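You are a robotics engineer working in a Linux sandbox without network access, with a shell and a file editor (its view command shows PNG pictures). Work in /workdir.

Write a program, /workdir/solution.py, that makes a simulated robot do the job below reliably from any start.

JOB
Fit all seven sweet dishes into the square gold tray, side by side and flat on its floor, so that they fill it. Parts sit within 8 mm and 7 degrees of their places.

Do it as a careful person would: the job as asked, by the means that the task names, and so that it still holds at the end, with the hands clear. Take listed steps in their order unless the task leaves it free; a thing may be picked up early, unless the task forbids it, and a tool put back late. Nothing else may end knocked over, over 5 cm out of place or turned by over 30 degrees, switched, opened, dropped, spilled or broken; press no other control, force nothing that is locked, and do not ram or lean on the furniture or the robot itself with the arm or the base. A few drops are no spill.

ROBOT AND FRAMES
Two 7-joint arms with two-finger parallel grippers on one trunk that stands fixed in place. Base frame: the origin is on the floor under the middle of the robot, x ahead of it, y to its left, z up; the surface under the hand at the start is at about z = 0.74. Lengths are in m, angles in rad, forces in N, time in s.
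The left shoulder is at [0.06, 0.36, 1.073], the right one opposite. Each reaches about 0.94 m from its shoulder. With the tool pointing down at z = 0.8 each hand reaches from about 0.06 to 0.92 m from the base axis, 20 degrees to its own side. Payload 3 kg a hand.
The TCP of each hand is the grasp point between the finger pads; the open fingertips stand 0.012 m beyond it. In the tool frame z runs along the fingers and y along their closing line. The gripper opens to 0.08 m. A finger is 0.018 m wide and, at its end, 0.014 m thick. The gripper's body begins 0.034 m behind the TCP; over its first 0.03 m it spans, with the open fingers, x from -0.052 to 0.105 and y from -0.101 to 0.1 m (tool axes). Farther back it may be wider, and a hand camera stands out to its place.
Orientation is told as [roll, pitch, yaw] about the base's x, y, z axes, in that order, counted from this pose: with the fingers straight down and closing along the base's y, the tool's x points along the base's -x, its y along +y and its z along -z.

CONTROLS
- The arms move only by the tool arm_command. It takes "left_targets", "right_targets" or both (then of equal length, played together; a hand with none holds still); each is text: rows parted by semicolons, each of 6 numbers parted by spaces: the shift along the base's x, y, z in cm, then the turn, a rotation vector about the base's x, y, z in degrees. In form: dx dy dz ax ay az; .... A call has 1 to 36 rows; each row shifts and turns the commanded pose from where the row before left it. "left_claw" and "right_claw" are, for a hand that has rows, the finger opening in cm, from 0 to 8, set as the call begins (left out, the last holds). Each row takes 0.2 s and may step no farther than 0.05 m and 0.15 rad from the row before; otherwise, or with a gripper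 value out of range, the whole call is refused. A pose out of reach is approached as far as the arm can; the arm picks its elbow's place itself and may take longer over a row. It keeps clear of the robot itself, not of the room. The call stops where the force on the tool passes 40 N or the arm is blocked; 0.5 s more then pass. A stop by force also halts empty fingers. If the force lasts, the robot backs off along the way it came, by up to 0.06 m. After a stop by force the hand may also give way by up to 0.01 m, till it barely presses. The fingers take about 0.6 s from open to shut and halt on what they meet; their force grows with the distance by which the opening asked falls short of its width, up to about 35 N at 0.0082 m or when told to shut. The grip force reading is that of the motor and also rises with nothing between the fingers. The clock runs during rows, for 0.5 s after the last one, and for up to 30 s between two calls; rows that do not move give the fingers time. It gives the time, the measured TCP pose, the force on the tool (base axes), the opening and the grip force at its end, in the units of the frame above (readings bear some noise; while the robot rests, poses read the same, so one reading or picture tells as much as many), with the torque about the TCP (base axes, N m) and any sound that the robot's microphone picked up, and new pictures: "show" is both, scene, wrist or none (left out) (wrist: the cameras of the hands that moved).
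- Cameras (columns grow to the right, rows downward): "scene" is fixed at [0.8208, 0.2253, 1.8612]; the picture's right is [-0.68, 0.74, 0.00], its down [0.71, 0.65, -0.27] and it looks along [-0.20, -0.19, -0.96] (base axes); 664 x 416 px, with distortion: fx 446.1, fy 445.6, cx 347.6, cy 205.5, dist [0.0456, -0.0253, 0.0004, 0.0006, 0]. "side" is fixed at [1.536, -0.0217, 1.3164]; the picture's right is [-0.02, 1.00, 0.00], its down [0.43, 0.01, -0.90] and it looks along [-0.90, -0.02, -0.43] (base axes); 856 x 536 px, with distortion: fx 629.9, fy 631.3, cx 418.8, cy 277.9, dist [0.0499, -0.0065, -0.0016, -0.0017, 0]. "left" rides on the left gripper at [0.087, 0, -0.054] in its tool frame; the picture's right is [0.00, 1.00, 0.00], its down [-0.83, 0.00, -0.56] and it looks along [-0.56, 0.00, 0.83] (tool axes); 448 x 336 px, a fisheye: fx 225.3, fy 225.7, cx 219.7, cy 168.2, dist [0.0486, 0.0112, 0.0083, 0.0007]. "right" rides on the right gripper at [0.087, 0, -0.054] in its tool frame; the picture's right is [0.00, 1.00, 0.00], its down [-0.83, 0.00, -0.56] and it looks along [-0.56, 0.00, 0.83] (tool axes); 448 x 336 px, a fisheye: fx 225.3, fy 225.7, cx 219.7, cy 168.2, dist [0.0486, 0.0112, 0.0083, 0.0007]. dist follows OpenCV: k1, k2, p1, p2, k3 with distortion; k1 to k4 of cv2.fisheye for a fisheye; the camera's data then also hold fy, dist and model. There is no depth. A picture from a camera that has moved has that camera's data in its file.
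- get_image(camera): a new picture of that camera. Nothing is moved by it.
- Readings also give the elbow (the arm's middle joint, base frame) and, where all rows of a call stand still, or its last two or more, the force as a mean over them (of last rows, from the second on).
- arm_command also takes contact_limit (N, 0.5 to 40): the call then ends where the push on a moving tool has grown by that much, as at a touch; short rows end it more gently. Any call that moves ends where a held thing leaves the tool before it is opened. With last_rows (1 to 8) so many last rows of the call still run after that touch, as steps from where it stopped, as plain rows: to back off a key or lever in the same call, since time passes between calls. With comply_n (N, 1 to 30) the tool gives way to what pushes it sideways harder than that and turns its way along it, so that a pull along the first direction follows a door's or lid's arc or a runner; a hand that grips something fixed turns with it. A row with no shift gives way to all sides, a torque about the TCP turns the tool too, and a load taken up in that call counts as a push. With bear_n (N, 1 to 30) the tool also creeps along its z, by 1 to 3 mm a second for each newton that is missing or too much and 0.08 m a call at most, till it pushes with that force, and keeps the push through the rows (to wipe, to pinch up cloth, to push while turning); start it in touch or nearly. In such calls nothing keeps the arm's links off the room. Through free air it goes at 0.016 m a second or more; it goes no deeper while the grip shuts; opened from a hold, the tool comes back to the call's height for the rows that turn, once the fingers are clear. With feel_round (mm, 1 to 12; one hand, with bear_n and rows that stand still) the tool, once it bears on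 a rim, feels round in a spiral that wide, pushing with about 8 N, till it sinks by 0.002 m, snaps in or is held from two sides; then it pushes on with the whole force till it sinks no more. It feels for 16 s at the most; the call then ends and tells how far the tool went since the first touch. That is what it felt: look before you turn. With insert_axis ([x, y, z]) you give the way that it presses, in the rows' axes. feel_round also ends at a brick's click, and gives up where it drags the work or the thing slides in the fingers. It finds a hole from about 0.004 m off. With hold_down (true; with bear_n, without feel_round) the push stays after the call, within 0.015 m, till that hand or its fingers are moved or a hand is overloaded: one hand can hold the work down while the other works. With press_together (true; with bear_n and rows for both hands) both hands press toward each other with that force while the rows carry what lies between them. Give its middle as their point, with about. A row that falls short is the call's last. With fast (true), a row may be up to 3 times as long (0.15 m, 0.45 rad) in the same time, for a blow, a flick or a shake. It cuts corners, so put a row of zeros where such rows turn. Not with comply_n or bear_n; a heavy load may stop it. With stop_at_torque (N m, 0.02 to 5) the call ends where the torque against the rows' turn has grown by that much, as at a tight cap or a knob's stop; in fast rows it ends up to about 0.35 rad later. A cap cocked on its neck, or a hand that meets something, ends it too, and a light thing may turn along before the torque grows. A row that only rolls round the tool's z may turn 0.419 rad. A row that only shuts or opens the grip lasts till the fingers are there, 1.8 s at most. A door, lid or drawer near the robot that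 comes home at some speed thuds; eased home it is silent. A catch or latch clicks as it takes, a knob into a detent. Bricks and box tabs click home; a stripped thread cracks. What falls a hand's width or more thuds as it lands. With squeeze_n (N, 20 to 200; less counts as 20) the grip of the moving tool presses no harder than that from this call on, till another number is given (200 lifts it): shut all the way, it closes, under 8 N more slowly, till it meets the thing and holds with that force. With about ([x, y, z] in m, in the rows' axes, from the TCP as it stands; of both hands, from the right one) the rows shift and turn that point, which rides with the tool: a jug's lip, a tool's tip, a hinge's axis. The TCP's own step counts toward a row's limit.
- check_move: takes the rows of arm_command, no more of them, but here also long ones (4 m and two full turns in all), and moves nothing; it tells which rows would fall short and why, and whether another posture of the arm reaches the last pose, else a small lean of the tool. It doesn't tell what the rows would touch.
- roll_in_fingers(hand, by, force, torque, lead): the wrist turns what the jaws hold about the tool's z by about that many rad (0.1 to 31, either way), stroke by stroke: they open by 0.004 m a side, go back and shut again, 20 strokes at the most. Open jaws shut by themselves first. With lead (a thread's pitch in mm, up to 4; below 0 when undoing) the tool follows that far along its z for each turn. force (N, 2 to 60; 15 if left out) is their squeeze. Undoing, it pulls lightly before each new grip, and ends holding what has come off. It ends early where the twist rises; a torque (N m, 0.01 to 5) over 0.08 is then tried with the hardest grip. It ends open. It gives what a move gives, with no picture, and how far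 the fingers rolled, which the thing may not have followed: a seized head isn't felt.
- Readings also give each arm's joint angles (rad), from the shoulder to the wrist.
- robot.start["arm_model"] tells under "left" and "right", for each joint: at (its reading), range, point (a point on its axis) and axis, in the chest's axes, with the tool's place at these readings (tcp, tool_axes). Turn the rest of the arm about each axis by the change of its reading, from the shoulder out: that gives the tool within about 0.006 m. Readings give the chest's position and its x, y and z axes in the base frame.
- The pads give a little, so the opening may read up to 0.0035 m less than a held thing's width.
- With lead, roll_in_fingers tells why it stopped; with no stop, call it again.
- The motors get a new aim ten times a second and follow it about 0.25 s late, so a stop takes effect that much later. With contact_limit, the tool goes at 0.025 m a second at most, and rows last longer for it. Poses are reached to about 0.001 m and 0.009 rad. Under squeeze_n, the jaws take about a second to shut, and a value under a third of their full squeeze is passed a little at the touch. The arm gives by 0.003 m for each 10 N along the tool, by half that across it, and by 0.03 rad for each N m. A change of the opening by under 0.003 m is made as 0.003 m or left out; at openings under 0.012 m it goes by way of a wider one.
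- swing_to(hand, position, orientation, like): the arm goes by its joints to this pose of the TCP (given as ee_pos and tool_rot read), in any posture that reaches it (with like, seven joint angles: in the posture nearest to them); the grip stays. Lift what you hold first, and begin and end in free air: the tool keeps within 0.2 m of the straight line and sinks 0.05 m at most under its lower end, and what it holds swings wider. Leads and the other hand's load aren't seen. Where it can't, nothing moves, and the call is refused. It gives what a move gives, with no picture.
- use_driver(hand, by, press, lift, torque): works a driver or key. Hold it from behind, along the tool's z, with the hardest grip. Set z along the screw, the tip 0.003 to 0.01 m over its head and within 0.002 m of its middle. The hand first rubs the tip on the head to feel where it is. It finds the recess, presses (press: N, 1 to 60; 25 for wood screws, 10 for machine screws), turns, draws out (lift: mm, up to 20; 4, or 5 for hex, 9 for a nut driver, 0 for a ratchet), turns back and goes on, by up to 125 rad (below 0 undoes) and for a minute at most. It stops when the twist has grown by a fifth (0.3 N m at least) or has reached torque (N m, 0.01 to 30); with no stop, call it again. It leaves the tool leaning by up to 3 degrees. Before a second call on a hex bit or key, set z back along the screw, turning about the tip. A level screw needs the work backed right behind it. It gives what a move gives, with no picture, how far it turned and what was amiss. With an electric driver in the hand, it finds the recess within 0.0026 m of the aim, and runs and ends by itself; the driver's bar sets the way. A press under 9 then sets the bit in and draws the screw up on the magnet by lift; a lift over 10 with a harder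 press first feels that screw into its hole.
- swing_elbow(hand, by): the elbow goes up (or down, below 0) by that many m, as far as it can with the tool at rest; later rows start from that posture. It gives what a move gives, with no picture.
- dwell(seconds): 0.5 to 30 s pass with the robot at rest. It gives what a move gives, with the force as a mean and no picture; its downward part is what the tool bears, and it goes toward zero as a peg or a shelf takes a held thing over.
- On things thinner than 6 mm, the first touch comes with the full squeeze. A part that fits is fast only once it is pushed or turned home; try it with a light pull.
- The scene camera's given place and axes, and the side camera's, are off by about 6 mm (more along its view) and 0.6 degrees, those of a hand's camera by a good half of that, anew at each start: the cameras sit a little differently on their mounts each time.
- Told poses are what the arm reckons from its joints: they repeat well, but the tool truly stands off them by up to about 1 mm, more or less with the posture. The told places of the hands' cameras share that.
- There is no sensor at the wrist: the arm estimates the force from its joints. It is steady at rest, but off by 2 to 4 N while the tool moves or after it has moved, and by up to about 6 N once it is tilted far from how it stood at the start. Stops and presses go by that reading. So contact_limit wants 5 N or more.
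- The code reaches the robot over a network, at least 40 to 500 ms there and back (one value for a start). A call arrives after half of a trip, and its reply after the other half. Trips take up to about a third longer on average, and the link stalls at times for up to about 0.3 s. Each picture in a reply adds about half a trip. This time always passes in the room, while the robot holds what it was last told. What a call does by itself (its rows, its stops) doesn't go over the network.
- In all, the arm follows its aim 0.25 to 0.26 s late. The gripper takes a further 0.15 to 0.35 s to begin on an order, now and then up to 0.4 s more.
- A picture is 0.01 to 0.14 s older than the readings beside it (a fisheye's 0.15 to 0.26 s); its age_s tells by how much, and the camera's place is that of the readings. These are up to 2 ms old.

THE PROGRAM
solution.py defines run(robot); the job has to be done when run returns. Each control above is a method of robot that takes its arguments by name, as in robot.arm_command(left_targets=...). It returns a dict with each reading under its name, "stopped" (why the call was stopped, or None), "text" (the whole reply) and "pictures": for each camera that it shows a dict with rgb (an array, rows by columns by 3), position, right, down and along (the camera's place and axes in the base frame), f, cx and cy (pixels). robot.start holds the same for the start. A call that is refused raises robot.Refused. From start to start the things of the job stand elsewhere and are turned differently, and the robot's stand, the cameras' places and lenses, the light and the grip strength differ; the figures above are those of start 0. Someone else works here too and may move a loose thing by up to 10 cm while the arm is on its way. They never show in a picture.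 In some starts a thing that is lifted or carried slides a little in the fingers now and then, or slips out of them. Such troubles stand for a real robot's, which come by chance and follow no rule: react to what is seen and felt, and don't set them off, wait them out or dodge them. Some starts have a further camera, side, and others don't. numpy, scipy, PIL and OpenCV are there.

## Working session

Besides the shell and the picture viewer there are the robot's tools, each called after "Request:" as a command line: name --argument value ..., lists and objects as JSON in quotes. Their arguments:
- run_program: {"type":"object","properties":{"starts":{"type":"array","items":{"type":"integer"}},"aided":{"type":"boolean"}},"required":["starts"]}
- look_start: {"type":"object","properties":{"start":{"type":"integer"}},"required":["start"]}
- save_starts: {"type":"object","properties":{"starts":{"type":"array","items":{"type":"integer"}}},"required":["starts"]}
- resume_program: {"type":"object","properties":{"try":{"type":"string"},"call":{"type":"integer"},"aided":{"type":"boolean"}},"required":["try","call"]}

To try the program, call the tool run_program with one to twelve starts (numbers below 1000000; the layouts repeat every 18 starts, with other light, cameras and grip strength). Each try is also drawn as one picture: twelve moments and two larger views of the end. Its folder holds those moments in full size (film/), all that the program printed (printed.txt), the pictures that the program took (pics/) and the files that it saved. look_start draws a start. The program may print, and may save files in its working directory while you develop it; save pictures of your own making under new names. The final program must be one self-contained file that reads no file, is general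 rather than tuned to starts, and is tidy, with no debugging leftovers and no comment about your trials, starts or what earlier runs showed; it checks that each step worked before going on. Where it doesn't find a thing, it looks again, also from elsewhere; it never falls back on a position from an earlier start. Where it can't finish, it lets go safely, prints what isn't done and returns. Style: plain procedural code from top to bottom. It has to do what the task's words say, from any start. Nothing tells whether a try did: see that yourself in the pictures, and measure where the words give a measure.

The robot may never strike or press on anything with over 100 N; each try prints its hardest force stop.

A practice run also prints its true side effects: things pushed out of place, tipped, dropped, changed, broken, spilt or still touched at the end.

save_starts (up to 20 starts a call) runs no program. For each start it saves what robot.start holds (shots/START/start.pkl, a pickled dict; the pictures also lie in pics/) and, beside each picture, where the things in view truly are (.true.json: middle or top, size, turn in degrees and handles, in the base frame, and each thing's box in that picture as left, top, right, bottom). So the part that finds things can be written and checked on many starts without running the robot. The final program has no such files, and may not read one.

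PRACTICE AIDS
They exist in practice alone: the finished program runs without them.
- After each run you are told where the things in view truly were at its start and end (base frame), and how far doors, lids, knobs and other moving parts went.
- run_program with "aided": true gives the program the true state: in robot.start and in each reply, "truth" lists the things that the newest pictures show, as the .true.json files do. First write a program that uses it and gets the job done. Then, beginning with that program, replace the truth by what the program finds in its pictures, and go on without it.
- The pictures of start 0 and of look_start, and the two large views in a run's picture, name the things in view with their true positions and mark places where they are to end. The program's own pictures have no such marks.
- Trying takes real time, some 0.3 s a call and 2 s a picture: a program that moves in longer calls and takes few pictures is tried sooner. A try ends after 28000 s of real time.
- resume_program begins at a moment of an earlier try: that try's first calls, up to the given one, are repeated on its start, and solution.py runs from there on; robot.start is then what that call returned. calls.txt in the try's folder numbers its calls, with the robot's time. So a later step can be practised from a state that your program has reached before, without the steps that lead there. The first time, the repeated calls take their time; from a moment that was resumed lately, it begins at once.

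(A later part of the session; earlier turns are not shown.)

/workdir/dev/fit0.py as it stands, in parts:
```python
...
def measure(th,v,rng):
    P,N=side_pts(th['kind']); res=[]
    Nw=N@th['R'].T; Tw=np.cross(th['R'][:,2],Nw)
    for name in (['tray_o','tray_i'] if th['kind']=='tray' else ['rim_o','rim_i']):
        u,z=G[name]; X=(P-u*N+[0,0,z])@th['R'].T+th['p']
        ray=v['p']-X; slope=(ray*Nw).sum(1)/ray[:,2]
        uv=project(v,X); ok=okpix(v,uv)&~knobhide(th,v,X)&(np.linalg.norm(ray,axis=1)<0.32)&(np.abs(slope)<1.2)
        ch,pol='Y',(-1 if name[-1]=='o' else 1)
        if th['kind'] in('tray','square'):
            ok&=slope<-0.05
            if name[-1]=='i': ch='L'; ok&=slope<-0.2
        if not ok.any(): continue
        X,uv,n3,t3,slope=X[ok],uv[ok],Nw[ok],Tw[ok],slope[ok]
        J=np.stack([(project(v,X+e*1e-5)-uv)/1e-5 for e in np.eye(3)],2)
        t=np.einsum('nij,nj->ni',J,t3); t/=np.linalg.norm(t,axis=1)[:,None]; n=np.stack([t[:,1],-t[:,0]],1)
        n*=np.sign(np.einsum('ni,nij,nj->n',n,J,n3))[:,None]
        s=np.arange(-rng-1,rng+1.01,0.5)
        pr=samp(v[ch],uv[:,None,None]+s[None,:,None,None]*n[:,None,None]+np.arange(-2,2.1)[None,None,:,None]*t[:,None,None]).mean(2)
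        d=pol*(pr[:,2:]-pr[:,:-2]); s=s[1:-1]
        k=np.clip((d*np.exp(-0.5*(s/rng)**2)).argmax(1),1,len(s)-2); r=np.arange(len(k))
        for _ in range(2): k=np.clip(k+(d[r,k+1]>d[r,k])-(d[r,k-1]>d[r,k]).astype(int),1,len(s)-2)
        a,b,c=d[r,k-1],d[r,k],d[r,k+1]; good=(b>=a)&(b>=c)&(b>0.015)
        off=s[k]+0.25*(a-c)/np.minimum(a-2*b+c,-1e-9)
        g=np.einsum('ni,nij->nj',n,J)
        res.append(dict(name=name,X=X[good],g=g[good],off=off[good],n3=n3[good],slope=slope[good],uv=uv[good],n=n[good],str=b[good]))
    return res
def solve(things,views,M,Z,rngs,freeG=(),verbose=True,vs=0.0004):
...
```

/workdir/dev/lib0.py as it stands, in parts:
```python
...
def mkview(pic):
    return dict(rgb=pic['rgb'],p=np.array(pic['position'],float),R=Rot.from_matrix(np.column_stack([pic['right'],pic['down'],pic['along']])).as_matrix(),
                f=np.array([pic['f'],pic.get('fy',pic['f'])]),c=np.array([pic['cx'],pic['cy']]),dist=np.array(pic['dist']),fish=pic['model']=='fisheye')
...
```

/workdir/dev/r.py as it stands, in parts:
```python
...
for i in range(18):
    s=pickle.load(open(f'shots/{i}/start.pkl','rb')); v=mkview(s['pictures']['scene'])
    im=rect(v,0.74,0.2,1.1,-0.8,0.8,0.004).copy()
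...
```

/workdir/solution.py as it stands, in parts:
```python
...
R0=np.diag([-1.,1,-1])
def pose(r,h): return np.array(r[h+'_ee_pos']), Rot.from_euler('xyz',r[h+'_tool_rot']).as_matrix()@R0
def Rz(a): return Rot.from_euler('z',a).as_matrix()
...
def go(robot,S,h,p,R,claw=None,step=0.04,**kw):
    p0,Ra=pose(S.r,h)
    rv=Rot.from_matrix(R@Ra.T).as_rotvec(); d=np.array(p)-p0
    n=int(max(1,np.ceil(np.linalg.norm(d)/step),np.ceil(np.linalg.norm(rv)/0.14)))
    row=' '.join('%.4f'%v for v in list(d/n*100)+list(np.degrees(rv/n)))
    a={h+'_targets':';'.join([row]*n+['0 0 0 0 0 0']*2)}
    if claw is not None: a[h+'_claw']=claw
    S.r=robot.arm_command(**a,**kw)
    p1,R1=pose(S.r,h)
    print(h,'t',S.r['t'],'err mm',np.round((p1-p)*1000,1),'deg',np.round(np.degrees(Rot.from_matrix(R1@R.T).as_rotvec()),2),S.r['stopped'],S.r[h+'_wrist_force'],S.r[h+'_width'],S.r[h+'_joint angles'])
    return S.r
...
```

View /workdir/view/z.png

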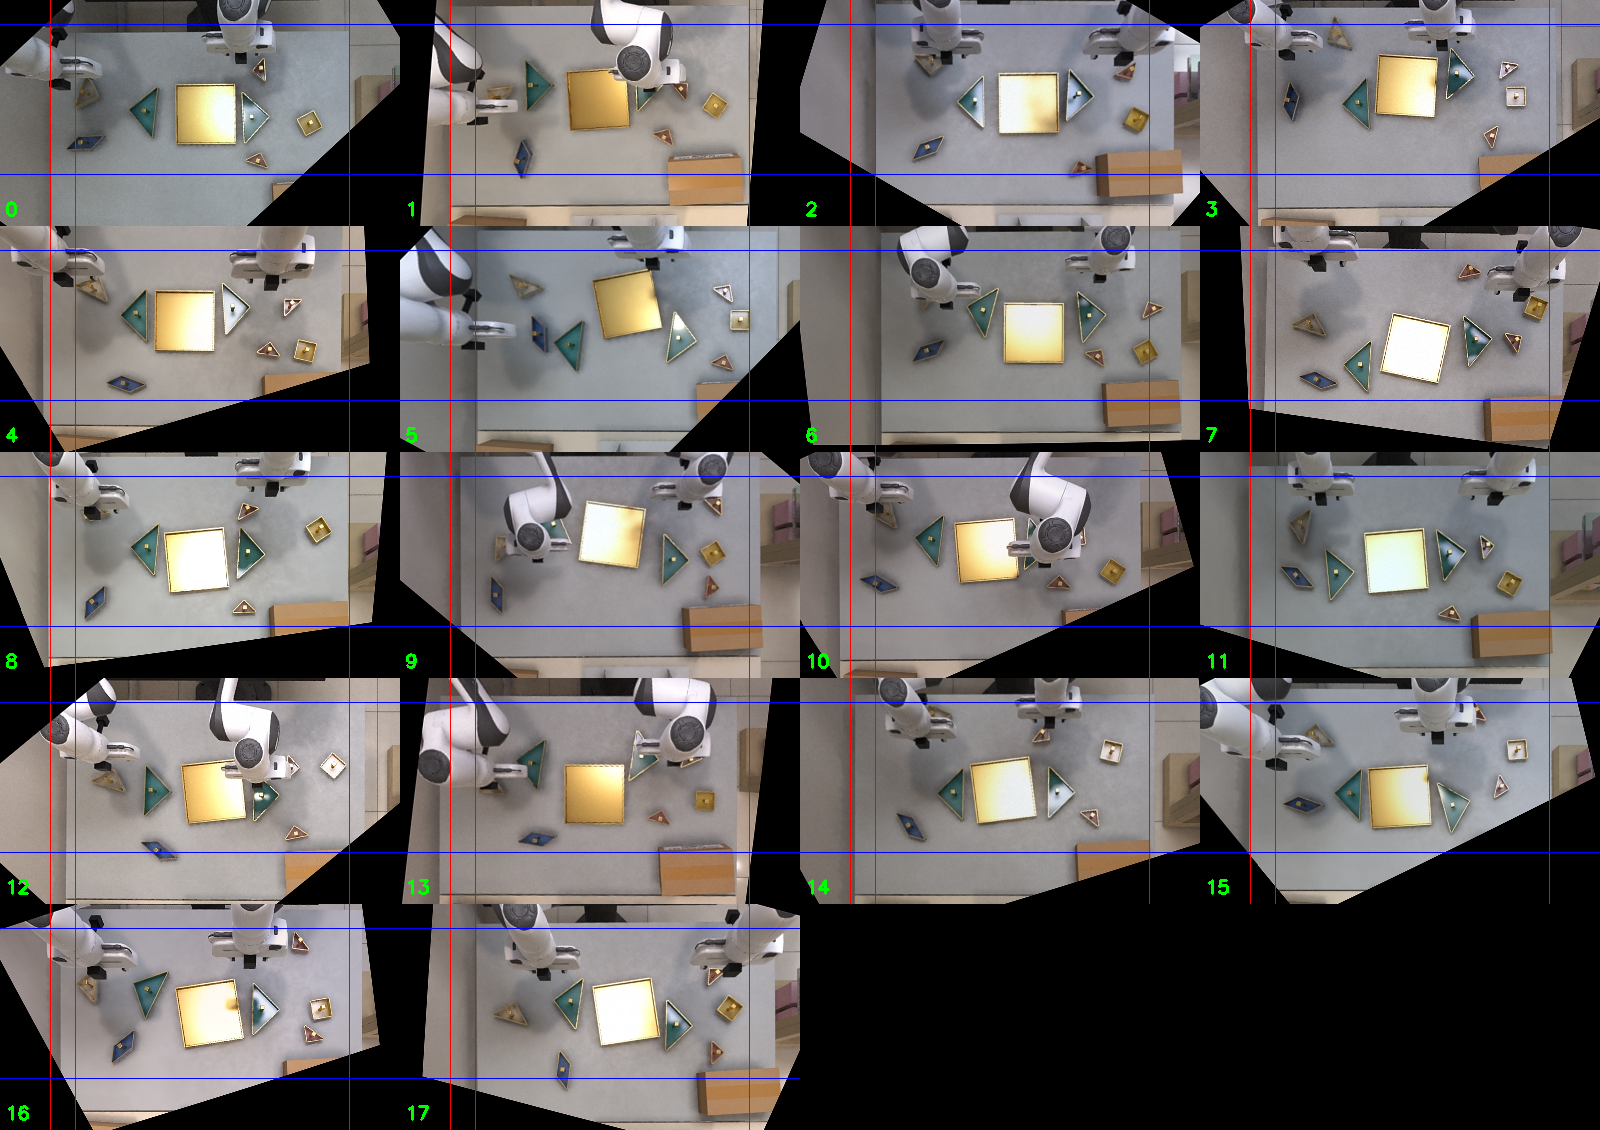

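```bash
cd /workdir; cat > dev/core.py <<'E'
"""Fit the seven sweet dishes, a tangram, into the square gold tray.

The hand cameras survey the table and are calibrated on the tray. Each dish is then taken by its
knob, measured in the fingers above the tray, and lowered into the middle of the room left for it.
Poses are 4 x 4 matrices in the base frame. A dish's origin is on its underside, below the knob.
"""
import itertools

import cv2
import numpy as np
from scipy.optimize import minimize
from scipy.spatial.transform import Rotation

# ---------------------------------------------------------------- measures (m, rad)

TABLE_Z = 0.74
TRAY_HALF, TRAY_WALL, TRAY_HEIGHT, TRAY_FLOOR = 0.117, 0.004, 0.022, 0.008
DISH_HEIGHT, DISH_WALL, DISH_CORNER, DISH_PLAY = 0.025, 0.0036, 0.004, 0.001
KNOB, KNOB_Z = 0.016, 0.046
UNIT = 0.055  # a quarter of the tangram's side
ROOT2 = np.sqrt(2)
CORNERS = {
    'large': [(-2, 0), (2, 0), (0, 2)],
    'medium': [(-ROOT2, 0), (ROOT2, 0), (0, ROOT2)],
    'small': [(-1, 0), (1, 0), (0, 1)],
    'square': [(0, 0), (ROOT2, 0), (ROOT2, ROOT2), (0, ROOT2)],
    'slanted': [(0, 0), (2, 0), (3, 1), (1, 1)],
    'back-slanted': [(1, 0), (3, 0), (2, 1), (0, 1)],
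}
SYMMETRY = {'large': 1, 'medium': 1, 'small': 1, 'square': 4, 'slanted': 2, 'back-slanted': 2, 'tray': 4}
# The tangram's square: kind, middle in UNITs from the tray's middle, turn in degrees.
SLOTS = [('large', -4 / 3, 0, -90), ('large', 0, 4 / 3, 180), ('medium', 4 / 3, -4 / 3, -135),
         ('slanted', -0.5, -1.5, 0), ('square', 1, 0, 45), ('small', 5 / 3, 1, 90), ('small', 0, -2 / 3, 0)]

HANDS = ('left', 'right')
SHOULDER = {'left': np.array([0.06, 0.36, 1.073]), 'right': np.array([0.06, -0.36, 1.073])}
ARM_LENGTH, WRIST_BACK, WRIST_ASIDE = 0.716, 0.207, 0.088
SPIN_MIDDLE = {'left': -np.pi / 4, 'right': np.pi / 4}  # the last joint's mid-range, from straight outward
SPIN_RANGE = 2.86
DOWN = np.diag([-1.0, 1.0, -1.0, 1.0])
PARK = {'left': (0.35, 0.42, 1.05), 'right': (0.35, -0.33, 1.05)}
# Survey poses of the tool: x, y, z, pitch.
SURVEY = {'left': [(0.48, 0.44, 0.99, 0.25), (0.73, 0.44, 0.98, 0), (0.73, 0.16, 0.98, 0), (0.48, 0.16, 0.99, 0.25)],
          'right': [(0.48, -0.31, 0.99, 0.25), (0.73, -0.31, 0.98, 0), (0.73, -0.08, 0.98, 0), (0.48, -0.08, 0.99, 0.25)]}
# The underside of the gripper's body and of its camera, in the tool frame.
HAND_POINTS = np.array([(x, y, -0.034) for x in (-0.035, 0, 0.035) for y in np.linspace(-0.1, 0.1, 9)]
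                       + [(x, y, -0.034) for x in (-0.052, 0.06, 0.085, 0.105) for y in (-0.025, 0, 0.025)])
OPENING_CM = 3.2
CARRY = TRAY_FLOOR + KNOB_Z + KNOB / 2 + 0.010  # a carried dish's underside, over the table

GOLD = np.array([0.5, 0.5, -1.0])  # colour mixes in which a rim is brighter than what lies beside it
WARM = np.array([1.0, -0.4, 0.0])


# ---------------------------------------------------------------- geometry

def pose_at(position=(0, 0, 0), turn=(0, 0, 0)):
    pose = np.eye(4)
    pose[:3, :3] = Rotation.from_rotvec(turn).as_matrix()
    pose[:3, 3] = position
    return pose


def flat_pose(x, y, z, yaw):
    return pose_at((x, y, z), (0, 0, yaw))


def raised(pose, by):
    return pose_at((0, 0, by)) @ pose


def inverse(pose):
    return np.linalg.inv(pose)


def apply(pose, points):
    return points @ pose[:3, :3].T + pose[:3, 3]


def turn_of(pose):
    return Rotation.from_matrix(pose[:3, :3]).as_rotvec()


def yaw_of(pose):
    return np.arctan2(-pose[0, 1], pose[1, 1])


def tilt_of(pose):
    return np.arccos(np.clip(pose[2, 2], -1, 1))


def wrap(angle, period=2 * np.pi):
    return (angle + period / 2) % period - period / 2


def apart(a, b):
    """The distance and the angle between two poses."""
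    return np.linalg.norm(a[:3, 3] - b[:3, 3]), np.linalg.norm(turn_of(inverse(a) @ b))


def at_height(points, z):
    return np.column_stack([points, np.full(len(points), z)])


def outward(polygon):
    along = np.roll(polygon, -1, 0) - polygon
    return along[:, ::-1] * (1, -1) / np.linalg.norm(along, axis=1, keepdims=True)


def inset(polygon, by):
    after = outward(polygon)
    before = np.roll(after, 1, 0)
    return polygon - by * (before + after) / (1 + (before * after).sum(1, keepdims=True))


def rounded(polygon):
    angles = np.arctan2(*outward(polygon).T[::-1])
    points = []
    for centre, before, after in zip(inset(polygon, DISH_CORNER), np.roll(angles, 1), angles):
        arc = before + np.linspace(0, 1, 4) * wrap(after - before)
        points.append(centre + DISH_CORNER * np.column_stack([np.cos(arc), np.sin(arc)]))
    return np.vstack(points)


def distance_outside(points, polygon):
    """How far each point lies outside a convex polygon; below zero within it."""
    normals = outward(polygon)
    return (points @ normals.T - (polygon * normals).sum(1)).max(1)


SQUARE = np.array([(-1.0, -1.0), (1.0, -1.0), (1.0, 1.0), (-1.0, 1.0)])
OUTLINE = {kind: inset((np.array(corners) - np.mean(corners, 0)) * UNIT, DISH_PLAY) for kind, corners in CORNERS.items()}
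OUTLINE['tray'] = SQUARE * TRAY_HALF
FOOT = {kind: rounded(polygon) for kind, polygon in OUTLINE.items()}


def footprint(kind, pose):
    return apply(pose, at_height(FOOT[kind], 0))[:, :2]


def gap_between(a, b):
    """The clear distance between two convex polygons; below zero where they overlap."""
    return max(((q @ outward(p).T).min(0) - (p * outward(p)).sum(1)).max() for p, q in ((a, b), (b, a)))


def rim_edges(kind):
    """Points on the outer and inner edge of a rim, each with the way in which its brightness falls."""
    polygon, normals = OUTLINE[kind], outward(OUTLINE[kind])
    height, wall = (TRAY_HEIGHT, TRAY_WALL) if kind == 'tray' else (DISH_HEIGHT, DISH_WALL)
    bend = np.arccos((normals * np.roll(normals, 1, 0)).sum(1))
    margin = 0.001 + 0.005 * np.tan(bend / 2)
    rows = []
    for side, (a, b, normal) in enumerate(zip(polygon, np.roll(polygon, -1, 0), normals)):
        length = np.linalg.norm(b - a)
        first, last = margin[side], length - margin[(side + 1) % len(polygon)]
        for s in np.linspace(first, last, int((last - first) / 0.003)):
            point = a + (b - a) * s / length
            rows.append((*(point + 0.0002 * normal), height, *normal, 0, side, True))
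            rows.append((*(point - wall * normal), height, *-normal, 0, side, False))
    rows = np.array(rows)
    return {'point': rows[:, :3], 'fall': rows[:, 3:6], 'side': rows[:, 6], 'outer': rows[:, 7] > 0}


EDGES = {kind: rim_edges(kind) for kind in OUTLINE}


# ---------------------------------------------------------------- cameras

def to_pixels(view, local):
    """The pixels of points given in the camera's own frame."""
    k = view['dist']
    if view['fisheye']:
        radius = np.hypot(local[..., 0], local[..., 1]) + 1e-12
        angle = np.minimum(np.arctan2(radius, local[..., 2]), 1.5)
        a2 = angle * angle
        xy = local[..., :2] * (angle * (1 + a2 * (k[0] + a2 * (k[1] + a2 * (k[2] + a2 * k[3])))) / radius)[..., None]
    else:
        x, y = local[..., 0] / local[..., 2], local[..., 1] / local[..., 2]
        r2 = np.minimum(x * x + y * y, 1.5)
        gain = 1 + r2 * (k[0] + r2 * (k[1] + r2 * k[4]))
        xy = np.stack([x * gain + 2 * k[2] * x * y + k[3] * (r2 + 2 * x * x),
                       y * gain + 2 * k[3] * x * y + k[2] * (r2 + 2 * y * y)], -1)
    return xy * view['focal'] + view['centre']


def project(view, points):
    return to_pixels(view, (points - view['pose'][:3, 3]) @ view['pose'][:3, :3])


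def sample(image, pixels, mode=cv2.INTER_LINEAR):
    """The image's values at an array of pixels; NaN where it shows nothing."""
    grid = pixels.reshape(len(pixels), -1, 2).astype(np.float32)
    values = cv2.remap(image, grid, None, mode, borderMode=cv2.BORDER_CONSTANT, borderValue=(np.nan,) * 3)
    return values.reshape(pixels.shape[:-1] + image.shape[2:])


def blank_out_hand(view, tool, width):
    """Mark the fingers, the gripper's body and the lens's dark corners as unseen."""
    image = view['image']
    mask = np.zeros(image.shape[:2], np.uint8)
    hulls = [[(0.022, y, -0.0335) for y in np.linspace(-0.13, 0.13, 15)] + [(0.022, y, -0.06) for y in (-0.13, 0.13)]]
    for sign in (-1, 1):
        pad, back = sign * (width / 2 - 0.0005), sign * (width / 2 + 0.014)
        hulls.append(list(itertools.product((-0.01, 0.01), (pad, back), (-0.012, 0.013))))
        hulls.append([(x, y + sign * dy, z) for x in (-0.012, 0.012) for y in (pad, back)
                      for dy, z in ((0.002, 0.002), (0.016, -0.018), (0.016, -0.036))])
    for hull in hulls:
        cv2.fillPoly(mask, [project(view, apply(tool, np.array(hull))).round().astype(np.int32)]
                     if hull is hulls[0] else
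                     [cv2.convexHull(project(view, apply(tool, np.array(hull))).round().astype(np.int32))], 1)
    rows, columns = np.indices(mask.shape)
    mask[np.hypot(columns - view['centre'][0], rows - view['centre'][1]) > 1.16 * view['focal'][0]] = 1
    image[cv2.dilate(mask, np.ones((3, 3), np.uint8)) > 0] = np.nan


def aim_view(job, view):
    """Give a view its camera's calibrated place, and the picture with the table's grey as white."""
    mount = job['mount'].get(view['camera'], np.zeros(6))
    view['pose'] = view['told'] @ pose_at(mount[:3], mount[3:])
    rgb = view['rgb'].astype(np.float32)
    pixels = rgb[::4, ::4].reshape(-1, 3)
    pixels = pixels[pixels.max(1) > np.percentile(pixels.max(1), 20)]
    colourfulness = np.ptp(pixels, axis=1) / (pixels.max(1) + 1)
    white = np.median(pixels[colourfulness <= np.percentile(colourfulness, 25)], 0)
    view['image'] = rgb / np.maximum(white, 1)
    if view['camera'] in HANDS:
        blank_out_hand(view, view['tool'], view['width'])
    return view


def look(job, camera):
    picture = job['robot'].get_image(camera=camera)['pictures'][camera]
    told = np.eye(4)
    told[:3, :3] = Rotation.from_matrix(np.column_stack([picture[k] for k in ('right', 'down', 'along')])).as_matrix()
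    told[:3, 3] = picture['position']
    view = {'camera': camera, 'told': told, 'rgb': picture['rgb'], 'dist': picture['dist'],
            'fisheye': picture['model'] == 'fisheye', 'focal': np.array([picture['f'], picture['fy']]),
            'centre': np.array([picture['cx'], picture['cy']])}
    if camera in HANDS:
        view.update(tool=tool_pose(job, camera), width=job['reading'][camera + '_width'])
    return aim_view(job, view)


# ---------------------------------------------------------------- finding outlines

CELL = 0.002


def plane_points(plane, half, cell):
    x, y = np.meshgrid(np.arange(-half[0], half[0], cell), np.arange(-half[1], half[1], cell))
    return apply(plane, np.stack([x, y, np.zeros_like(x)], -1))


def goldness(image):
    return (image @ GOLD / np.sqrt(image.mean(-1) + 0.1)).astype(np.float32)


def gold_map(views, plane, half):
    """How golden each cell of a plane looks, from the views that see it best; NaN where none does."""
    points = plane_points(plane, half, CELL)
    total, weights = np.zeros(points.shape[:2]), np.zeros(points.shape[:2])
    for view in views:
        gold = sample(goldness(view['image']), project(view, points))
        rays = view['pose'][:3, 3] - points
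        weight = np.isfinite(gold) * (rays @ plane[:3, 2] / np.linalg.norm(rays, axis=-1) ** 2) ** 8
        total += weight * np.nan_to_num(gold)
        weights += weight
    return (total / np.where(weights > 0, weights, np.nan)).astype(np.float32)


def running_sums(gold, direction, border):
    """Sums along lines of the evidence for a rim that faces this way: for a step, and for a ridge."""
    rows, columns = gold.shape
    size = int(np.hypot(rows, columns)) + 4
    c, s = np.cos(direction), np.sin(direction)
    warp = np.array([[c, -s, (columns - (c - s) * size) / 2], [s, c, (rows - (s + c) * size) / 2]])
    turned = cv2.warpAffine(gold, warp, (size, size), flags=cv2.INTER_LINEAR | cv2.WARP_INVERSE_MAP, borderValue=np.nan)
    turned = (turned + np.roll(turned, 1, 0) + np.roll(turned, -1, 0)) / 3
    outside = np.nan_to_num(np.clip((turned - np.roll(turned, -3, 1)) / 0.10, -0.5, 1), nan=0.3)
    inside = np.nan_to_num(np.clip((turned - np.roll(turned, 3, 1)) / 0.06, -0.5, 1), nan=0.3)
    warp[:, 2] += border
    return [cv2.warpAffine(np.cumsum(evidence, 0), warp, (columns + 2 * border, rows + 2 * border),
                           borderMode=cv2.BORDER_REPLICATE) for evidence in (outside, (outside + inside) / 2)]


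def find_outlines(views, kinds, plane, half, count):
    """The likeliest poses, best first, of things of these kinds whose rims lie in the plane."""
    gold = gold_map(views, plane, half)
    rows, columns = gold.shape
    border = int(1.5 * TRAY_HALF / CELL)
    best = {kind: np.full(gold.shape, -1, np.float32) for kind in kinds}
    best_yaw = {kind: np.zeros(gold.shape) for kind in kinds}
    for base in np.radians(np.arange(0, 45, 3)):  # all sides run at multiples of 45 degrees
        sums = [running_sums(gold, base + eighth * np.pi / 4, border) for eighth in range(8)]
        for kind in kinds:
            rim = inset(OUTLINE[kind], DISH_WALL / 2)
            for yaw in base + np.arange(8 // SYMMETRY[kind]) * np.pi / 4:
                corners = apply(flat_pose(0, 0, 0, yaw), at_height(rim, 0))[:, :2] / CELL
                sides = []
                for a, b, normal in zip(corners, np.roll(corners, -1, 0), outward(corners)):
                    eighth = round((np.arctan2(normal[1], normal[0]) - base) / (np.pi / 4)) % 8
                    image = sums[eighth][kind not in ('square', 'tray')]
                    length = np.linalg.norm(b - a)
                    ends = [cv2.getRectSubPix(image, (columns, rows),
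                                              a + (b - a) * s / length + border + ((columns - 1) / 2, (rows - 1) / 2))
                            for s in (3.5, length - 3.5)]
                    sides.append((ends[1] - ends[0]) / np.float32(length - 7))
                score = (np.mean(sides, 0) + np.min(sides, 0)) / 2
                best_yaw[kind][score > best[kind]] = yaw
                np.maximum(best[kind], score, out=best[kind])
    found = []
    for kind in kinds:
        height = EDGES[kind]['point'][0, 2]
        for _ in range(count):
            row, column = np.unravel_index(best[kind].argmax(), gold.shape)
            pose = plane @ flat_pose(column * CELL - half[0], row * CELL - half[1], -height, best_yaw[kind][row, column])
            found.append({'kind': kind, 'pose': pose, 'likeness': float(best[kind][row, column])})
            best[kind][max(row - 6, 0):row + 7, max(column - 6, 0):column + 7] = -1
    return sorted(found, key=lambda thing: -thing['likeness'])


# ---------------------------------------------------------------- fitting rims to pictures

def blocked(points, eye, polygon, low, high):
    """Which of the lines of sight from the points to the eye pass through an upright prism."""
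    normals = np.vstack([at_height(outward(polygon), 0), (0, 0, -1), (0, 0, 1)])
    offsets = np.append((polygon * outward(polygon)).sum(1), (-low, high))
    rate = (eye - points) @ normals.T + 1e-12
    crossing = (offsets - points @ normals.T) / rate
    return np.where(rate < 0, crossing, 0).max(1).clip(0) < np.where(rate > 0, crossing, 1).min(1).clip(max=1)


def hidden(points, eye, thing, others):
    """Which points of a thing its own knob or another dish hides."""
    result = np.zeros(len(points), bool)
    for dish in [thing] + [other for other in others if other is not thing]:
        if dish['kind'] == 'tray' or np.linalg.norm(dish['pose'][:2, 3] - thing['pose'][:2, 3]) > 0.32:
            continue
        into = inverse(dish['pose'])
        local, local_eye = apply(into, points), apply(into, eye)
        result |= blocked(local, local_eye, SQUARE * (KNOB / 2 + 0.002), KNOB_Z - 0.010, KNOB_Z + 0.010)
        result |= blocked(local, local_eye, SQUARE * 0.005, 0, KNOB_Z)
        if dish is not thing:
            result |= blocked(local, local_eye, inset(OUTLINE[dish['kind']], -0.0005), 0, DISH_HEIGHT + 0.0005)
    return result


def visible_edges(thing, view, others):
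    """The points of a rim's edges that should show in a view, with the colour mix that shows each."""
    edges, pose, eye = EDGES[thing['kind']], thing['pose'], view['pose'][:3, 3]
    points, fall = apply(pose, edges['point']), edges['fall'] @ pose[:3, :3].T
    rays = eye - points
    rise = np.maximum(rays @ pose[:3, 2], 1e-6)
    facing = (rays * fall).sum(1) / rise  # above zero where the wall below the edge is seen
    use = (np.abs(facing) < 1.5) & (np.linalg.norm(rays, axis=1) < 3 * rise) & ~hidden(points, eye, thing, others)
    against_table = edges['outer'] & (facing < 0)
    mix = np.tile(GOLD, (len(points), 1))
    if thing['kind'] in ('tray', 'square'):
        mix[~against_table] = WARM
    if thing['kind'] == 'tray':
        use &= against_table | (~edges['outer'] & (facing > 0.25))
    for tray in (other for other in others if other['kind'] == 'tray' and thing['kind'] != 'tray'):
        behind = points - rays * ((points[:, 2] - tray['pose'][2, 3] - TRAY_HEIGHT) / rays[:, 2])[:, None]
        over_tray = np.abs(apply(inverse(tray['pose']), behind)[:, :2]).max(1) < TRAY_HALF + 0.004
        use &= ~(edges['outer'] & (facing < 0.1) & over_tray)
    return points[use], fall[use], mix[use], edges['side'][use]


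def measure_edges(thing, view, others, reach):
    """For each visible edge point: its offset in pixels to the nearest fitting edge, and that one's strength."""
    points, fall, mix, side = visible_edges(thing, view, others)
    if not len(points):
        return None
    pixels = project(view, points)
    slopes = np.stack([(project(view, points + 1e-5 * axis) - pixels) / 1e-5 for axis in np.eye(3)], 2)
    along = np.einsum('nij,nj->ni', slopes, np.cross(thing['pose'][:3, 2], fall))
    along /= np.linalg.norm(along, axis=1, keepdims=True)
    across = along[:, ::-1] * (1, -1)
    across *= np.sign(np.einsum('ni,nij,nj->n', across, slopes, fall))[:, None]
    steps = np.arange(-reach - 1, reach + 1.1, 0.5)
    strip = sample(view['image'], pixels[:, None, None] + steps[:, None, None] * across[:, None, None]
                   + np.arange(-2, 3)[:, None] * along[:, None, None], cv2.INTER_CUBIC).mean(2)
    seen = np.isfinite(strip[:, len(steps) // 2 - 4:len(steps) // 2 + 5]).all((1, 2))
    if not seen.any():
        return None
    strip, rows = strip[seen], np.arange(seen.sum())
    profile = np.einsum('nsc,nc->ns', strip, mix[seen]) / (np.nanmean(strip, axis=(1, 2))[:, None] + 0.15)
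    drop = np.nan_to_num(profile[:, :-2] - profile[:, 2:])
    before, middle, after = drop[:, :-2], drop[:, 1:-1], drop[:, 2:]
    peaks = np.where((middle >= before) & (middle > after), middle.clip(0), 0)
    k = (np.sqrt(peaks) * np.exp(-0.5 * (steps[2:-2] / reach) ** 2)).argmax(1)
    bend = np.minimum(before - 2 * middle + after, -1e-9)[rows, k]
    offset = steps[2:-2][k] + (0.25 * (before - after)[rows, k] / bend).clip(-0.5, 0.5)
    return {'point': points[seen], 'offset': offset, 'strength': peaks[rows, k], 'side': side[seen],
            'gradient': np.einsum('ni,nij->nj', across, slopes)[seen], 'pixel': pixels[seen], 'across': across[seen]}


def motion_slopes(edges, frame):
    """How each edge's offset changes as its point shifts along, and turns about, a frame's axes."""
    gradient, axes = edges['gradient'], frame[:3, :3]
    return np.hstack([gradient @ axes, np.cross(edges['point'] - frame[:3, 3], gradient) @ axes])


def fit(job, things, views, play, reaches, others, frame=None, calibrate=False):
    """Move things, by about `play` in the axes of `frame` (else their own), till their rims lie on the edges."""
    starts = [thing['pose'] for thing in things]
    frames = [start if frame is None else frame for start in starts]
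    cameras = HANDS if calibrate else ()
    sigma = np.concatenate([play] * len(things) + [(0.005,) * 3 + (0.01,) * 3] * len(cameras))
    state = np.concatenate([np.zeros(6 * len(things))] + [job['mount'][hand] for hand in cameras])
    for reach in reaches:
        normal, pull = np.diag(sigma ** -2.0), -state / sigma ** 2
        for (i, thing), view in itertools.product(enumerate(things), views):
            edges = measure_edges(thing, view, others, reach)
            if edges is None:
                continue
            slopes, index = motion_slopes(edges, frames[i] @ pose_at(state[6 * i:6 * i + 3])), 6 * i + np.arange(6)
            if view['camera'] in cameras:
                slopes = np.hstack([slopes, -motion_slopes(edges, view['pose'])])
                index = np.append(index, 6 * (len(things) + cameras.index(view['camera'])) + np.arange(6))
            weight = (edges['strength'] / 0.05).clip(0, 1) ** 2 / (1 + (4 * edges['offset'] / reach) ** 2)
            normal[np.ix_(index, index)] += slopes.T @ (slopes * weight[:, None])
            pull[index] += slopes.T @ (weight * edges['offset'])
        state = state + np.linalg.solve(normal, pull)
        changes = state.reshape(-1, 6)
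        for thing, start, base, change in zip(things, starts, frames, changes):
            thing['pose'] = base @ pose_at(change[:3], change[3:]) @ inverse(base) @ start
        for hand, mount in zip(cameras, changes[len(things):]):
            job['mount'][hand] = mount
            for view in views:
                if view['camera'] == hand:
                    view['pose'] = view['told'] @ pose_at(mount[:3], mount[3:])


def support(thing, views, others):
    """How well the pictures bear a pose out: from 0 to 1, by the share of rim points found on an edge."""
    sides, hits = [], []
    for view in views:
        edges = measure_edges(thing, view, others, 3)
        if edges is not None:
            sides.append(edges['side'])
            hits.append((np.abs(edges['offset']) < 1.3) & (edges['strength'] > 0.015))
    if sum(map(len, hits)) < 20:
        return 0.0
    sides, hits = np.concatenate(sides), np.concatenate(hits)
    shares = [(hits[sides == side].sum() + 5 * hits.mean()) / ((sides == side).sum() + 5) for side in set(sides)]
    return float((hits.mean() + min(shares)) / 2)


FIXED = 1e-6
SLIDING = np.array([0.01, 0.01, FIXED, FIXED, FIXED, 0.1])  # flat on what it stands on
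RESTING = np.array([0.0006, 0.0006, FIXED, FIXED, FIXED, 0.008])
FREE = np.array([0.01, 0.01, 0.01, 0.2, 0.2, 0.1])
IN_FINGERS = np.array([0.002, 0.0003, 0.002, 0.008, 0.08, 0.008])
WIDE, NARROW = (10, 10, 7, 5, 3, 2, 2), (4, 3, 2, 2)
SURE = 0.6


# ---------------------------------------------------------------- moving

def tool_pose(job, hand):
    pose = np.eye(4)
    pose[:3, :3] = Rotation.from_euler('xyz', job['reading'][hand + '_tool_rot']).as_matrix()
    pose[:3, 3] = job['reading'][hand + '_ee_pos']
    return pose @ DOWN


def tool_down(position, yaw=0.0, pitch=0.0):
    return flat_pose(*position, yaw) @ pose_at(turn=(0, pitch, 0)) @ DOWN


def bearing(hand, pose):
    away = pose[:3, 3] - SHOULDER[hand]
    return np.arctan2(away[1], away[0]) + SPIN_MIDDLE[hand]


def spin(hand, pose):
    """About how far from its mid-range the last joint stands at a pose."""
    return wrap(yaw_of(pose) - bearing(hand, pose))


def stretch(hand, pose):
    """The distance from the shoulder to the wrist at a pose of the tool."""
    away = apply(pose, np.array([0, 0, -WRIST_BACK])) - SHOULDER[hand]
    along = away @ pose[:3, 2]
    return np.hypot(along, np.sqrt(away @ away - along ** 2) - WRIST_ASIDE)


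def rows_between(hand, start, goal, step, turn_step):
    """Rows along the straight line; they turn the way round that the last joint allows."""
    swing = spin(hand, goal) + bearing(hand, goal) - spin(hand, start) - bearing(hand, start)
    lean = Rotation.from_matrix(flat_pose(0, 0, 0, -swing)[:3, :3] @ goal[:3, :3] @ start[:3, :3].T).as_rotvec()
    shift = goal[:3, 3] - start[:3, 3]
    count = int(max(np.linalg.norm(shift) / step, (abs(swing) + np.linalg.norm(lean)) / turn_step)) + 1
    turns = [Rotation.from_rotvec((0, 0, swing * part)) * Rotation.from_rotvec(lean * part)
             for part in np.linspace(0, 1, count + 1)]
    return [' '.join(f'{value:.5f}' for value in (*(100 * shift / count), *(b * a.inv()).as_rotvec(degrees=True)))
            for a, b in zip(turns, turns[1:])]


def can_follow(job, hand, poses):
    """Whether the arm can go through these poses from where it stands."""
    poses = [job['aim'][hand]] + poses
    rows = [row for a, b in zip(poses, poses[1:]) for row in rows_between(hand, a, b, 0.3, 1.0)]
    return 'fall short' not in job['robot'].check_move(**{hand + '_targets': ';'.join(rows)})['text']


STILL = '0 0 0 0 0 0'


def move(job, hand, goal, **options):
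    """Go straight to a pose and come to rest; tells whether the tool got there."""
    rows = rows_between(hand, job['aim'][hand], goal, 0.04, 0.14) + [STILL] * 2
    for first in range(0, len(rows), 36):
        job['reading'] = job['robot'].arm_command(**{hand + '_targets': ';'.join(rows[first:first + 36])}, **options)
        if job['reading']['stopped']:
            job['aim'][hand] = tool_pose(job, hand)
            return False
    job['aim'][hand] = goal
    distance, angle = apart(tool_pose(job, hand), goal)
    return distance < 0.003 and angle < 0.03


def set_fingers(job, hand, opening_cm):
    job['reading'] = job['robot'].arm_command(**{hand + '_targets': STILL, hand + '_claw': opening_cm})
    if job['reading']['stopped']:
        job['aim'][hand] = tool_pose(job, hand)


def holds_knob(job, hand):
    return abs(job['reading'][hand + '_width'] - KNOB) < 0.004


def travel_height(job):
    return job['table'] + CARRY + KNOB_Z + 0.02


def rise(job, hand, height):
    pose = job['aim'][hand]
    return pose[2, 3] > height - 0.005 or move(job, hand, raised(pose, height - pose[2, 3]))


def park(job, hand):
    if apart(job['aim'][hand], tool_down(PARK[hand]))[0] > 0.01:
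        rise(job, hand, travel_height(job))
        move(job, hand, tool_down(PARK[hand]))


def travel(job, hand, goal):
    """Take an empty hand to a pose, above all things on the way, with the other hand out of the way."""
    park(job, HANDS[1 - HANDS.index(hand)])
    height = travel_height(job)
    if not rise(job, hand, height):
        return False
    if goal[2, 3] < height and not move(job, hand, raised(goal, height - goal[2, 3])):
        return False
    return move(job, hand, goal)


# ---------------------------------------------------------------- surveying

def everything(job):
    return [job['tray']] + [dish for dish in job['dishes'] if not dish['lost']]


def table_plane(job, height):
    return pose_at((0.6, 0.04, job['table'] + height))


TABLE_HALF = (0.38, 0.68)


def sweep(job):
    """Views of the whole table from both hands."""
    views = []
    for hand in HANDS:
        for x, y, z, pitch in SURVEY[hand]:
            travel(job, hand, tool_down((x, y, z), pitch=pitch))
            views.append(look(job, hand))
    return views


def find_tray(job, views):
    found = find_outlines(views, ['tray'], table_plane(job, TRAY_HEIGHT), TABLE_HALF, 3)
    for tray in found:
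        fit(job, [tray], views, SLIDING, WIDE, [])
    return found[0] if found[0]['likeness'] > 0.4 else None


def calibrate(job):
    """Look at the tray with each hand turned various ways, and so find how the cameras sit on them."""
    views = []
    for hand in HANDS[::-1]:
        middle = job['tray']['pose'][:3, 3]
        for yaw, height, pitch in ((-1.3, 0.19, 0.15), (0.0, 0.15, 0.3), (1.3, 0.19, 0.15)):
            yaw += bearing(hand, job['tray']['pose']) - SPIN_MIDDLE[hand]
            travel(job, hand, tool_down(middle + (0, 0, height), yaw, pitch))
            views.append(look(job, hand))
    return views


def near_views(thing, views):
    return [view for view in views if np.linalg.norm(view['pose'][:2, 3] - thing['pose'][:2, 3]) < 0.36]


def overlaps(thing, others):
    foot = footprint(thing['kind'], thing['pose'])
    return any(gap_between(foot, footprint(other['kind'], other['pose'])) < -0.004 for other in others)


def find_dishes(job, views):
    """The dishes that stand on the table, the surest first, no more of a kind than the set has."""
    found = find_outlines(views, list(CORNERS), table_plane(job, DISH_HEIGHT), TABLE_HALF, 4)
    dishes = []
    for dish in found:
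        dish['support'] = 0
        if dish['likeness'] > 0.3 and not overlaps(dish, [job['tray']]):
            near = near_views(dish, views)
            fit(job, [dish], near, SLIDING, NARROW * 2, [job['tray']])
            dish['support'] = support(dish, near, [job['tray']])
    wanted = [kind for kind, *_ in SLOTS]
    for dish in sorted(found, key=lambda dish: -dish['support'] - dish['likeness']):
        family = dish['kind'].replace('back-', '')
        if dish['support'] > 0.5 and family in wanted and not overlaps(dish, dishes):
            wanted.remove(family)
            dishes.append({**dish, 'lost': False, 'seated': False, 'tries': 0})
    return dishes


def find_obstacles(job, views):
    """Places where every view shows something other than the table at the height of the gripper's body."""
    points = plane_points(table_plane(job, 0.09), (0.5, 0.8), 0.01)
    golds = np.array([sample(goldness(view['image']), project(view, points)) for view in views])
    solid = np.isfinite(golds).any(0) & (np.nan_to_num(golds, nan=1).min(0) > 0.12)
    solid = cv2.morphologyEx(solid.astype(np.uint8), cv2.MORPH_CLOSE, np.ones((3, 3), np.uint8))
    solid = cv2.morphologyEx(solid, cv2.MORPH_OPEN, np.ones((7, 7), np.uint8))
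    places = points[solid > cv2.erode(solid, np.ones((3, 3), np.uint8))][:, :2]
    return places[distance_outside(places, footprint('tray', job['tray']['pose'])) > 0.04]


def survey(job):
    """Find the tray, the seven dishes and what stands in the way; tells whether all were found."""
    views = sweep(job)
    job['tray'] = find_tray(job, views)
    if job['tray'] is None:
        return False
    views += calibrate(job)
    play = np.array([0.01, 0.01, 0.002, FIXED, FIXED, 0.1])
    fit(job, [job['tray']], near_views(job['tray'], views), play, (14,) + WIDE, [], calibrate=True)
    job['table'] = job['tray']['pose'][2, 3]
    views = [aim_view(job, view) for view in views]
    job['dishes'] = find_dishes(job, views)
    things = everything(job)
    fit(job, things, views, play * (1, 1, 0.2, 1, 1, 1), NARROW, things, calibrate=True)
    job['table'] = job['tray']['pose'][2, 3]
    job['obstacles'] = find_obstacles(job, views + [look(job, 'scene')])
    return len(job['dishes']) == len(SLOTS)


def is_on_floor(job, pose):
    return np.abs(apply(inverse(job['tray']['pose']), pose[:3, 3])[:2]).max() < TRAY_HALF


def confirm(job, thing, views, play, reaches, frame=None):
    """Fit a thing from its last pose; the new pose is kept only if the views bear it out."""
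    last, things = thing['pose'], everything(job)
    fit(job, [thing], views, play, reaches, things, frame)
    if support(thing, views, things) > SURE:
        return True
    thing['pose'] = last
    return False


def refind(job, dish, views, place):
    """Look for a dish in views of the area round a place: flat on the table or the tray's floor."""
    others = [thing for thing in everything(job) if thing is not dish]
    found = []
    for level in (0, TRAY_FLOOR):
        plane = pose_at((*place[:2], job['table'] + level + DISH_HEIGHT))
        found += [thing for thing in find_outlines(views, [dish['kind']], plane, (0.22, 0.22), 4)
                  if is_on_floor(job, thing['pose']) == (level > 0) and not overlaps(thing, others[1:])]
    for thing in found:
        fit(job, [thing], views, SLIDING, WIDE, others)
        thing['support'] = support(thing, views, others)
    best = max(found, key=lambda thing: thing['support'], default=None)
    if best is None or best['support'] < SURE:
        return False
    dish.update(pose=best['pose'], lost=False)
    return True


def nearest_hand(place):
    return min(HANDS, key=lambda hand: np.linalg.norm(SHOULDER[hand][:2] - place[:2]))


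def views_of(job, place, height, turns):
    """Views of a place from the nearer hand, turned by these angles from straight outward."""
    hand, views = nearest_hand(place), []
    away = place[:2] - SHOULDER[hand][:2]
    spot = SHOULDER[hand][:2] + away * np.clip(np.linalg.norm(away), 0.36, 0.74) / np.linalg.norm(away)
    spot[1] = np.clip(spot[1] - job['tray']['pose'][1, 3], -0.40, 0.45) + job['tray']['pose'][1, 3]
    for turn in turns:
        travel(job, hand, tool_down((*spot, job['table'] + height), np.arctan2(away[1], away[0]) + turn, 0.15))
        views.append(look(job, hand))
    return views


def search(job, dish):
    """Look for a dish round the place where it was last, and failing that on the whole table."""
    place = dish['pose'][:3, 3]
    if refind(job, dish, views_of(job, place, 0.21, (-0.7, 0.7)), place):
        return True
    views = sweep(job)
    return any(refind(job, dish, views, np.array([x, y])) for x in (0.42, 0.78) for y in (-0.36, 0.04, 0.44))


# ---------------------------------------------------------------- planning

def slot_poses(job, quarter_turns):
    """The seven slots in the tray's frame: mirrored to suit the slanted dish, and turned."""
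    mirror = -1 if any(dish['kind'] == 'back-slanted' for dish in job['dishes']) else 1
    spread = 1 + (TRAY_HALF - TRAY_WALL - 2 * UNIT) / (2 * UNIT) / 2
    return [(kind, flat_pose(0, 0, 0, quarter_turns * np.pi / 2)
             @ flat_pose(mirror * x * UNIT * spread, y * UNIT * spread, TRAY_FLOOR, mirror * np.radians(yaw)))
            for kind, x, y, yaw in SLOTS]


def grasp_pose(quarter_turns, pitch=0.0, roll=0.0):
    """The tool's pose in a dish's frame, with the pads on two faces of the knob."""
    return tool_down((0, 0, KNOB_Z), quarter_turns * np.pi / 2, pitch) @ pose_at(turn=(roll, 0, 0))


def pose_cost(job, hand, tool, knobs):
    """How ill a pose of the tool suits an arm; from 100 on it is out of reach or would touch something."""
    lengths = [stretch(hand, pose) for pose in (tool, raised(tool, CARRY))]
    if max(lengths) > ARM_LENGTH - 0.003 or abs(spin(hand, tool)) > SPIN_RANGE - 0.15:
        return 100.0
    cost = 2 * max(0, 1 - (ARM_LENGTH - max(lengths)) / 0.025) + 0.3 * max(lengths)
    cost += 3 * max(0, abs(spin(hand, tool)) - 1.9) ** 2 + 0.05 * spin(hand, tool) ** 2
    points = apply(tool, HAND_POINTS)
    if len(job['obstacles']):
        clear = np.linalg.norm(points[:, None, :2] - job['obstacles'], axis=2).min()
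        cost += 10 * max(0, 1 - clear / 0.04) ** 2 + 100 * (clear < 0.012)
    for top in knobs:
        cost += 100 * ((np.linalg.norm(points[:, :2] - top[:2], axis=1) < 0.03) & (points[:, 2] < top[2] + 0.003)).any()
    beyond = np.abs(points[:, 1] - job['tray']['pose'][1, 3]).max() - 0.5  # room that no view has shown to be free
    return cost + 40 * max(0, beyond)


def knob_tops(poses):
    return [apply(pose, np.array([0, 0, KNOB_Z + KNOB / 2])) for pose in poses]


def grasp_options(job, dish, goals, neighbours):
    """Ways to take a dish to one of the goals, the best first."""
    around = knob_tops([other['pose'] for other in job['dishes'] if other is not dish])
    ahead = knob_tops(neighbours)
    options = []
    for hand, quarter, pitch in itertools.product(HANDS, range(4), np.radians([0, -7, 7, -13, 13, -19, 19, -25, 25])):
        taking, roll = min((pose_cost(job, hand, dish['pose'] @ grasp_pose(quarter, pitch, roll), around)
                            + 50 * abs(roll), roll) for roll in np.radians([0, -3, 3, -6, 6, -9, 9]))
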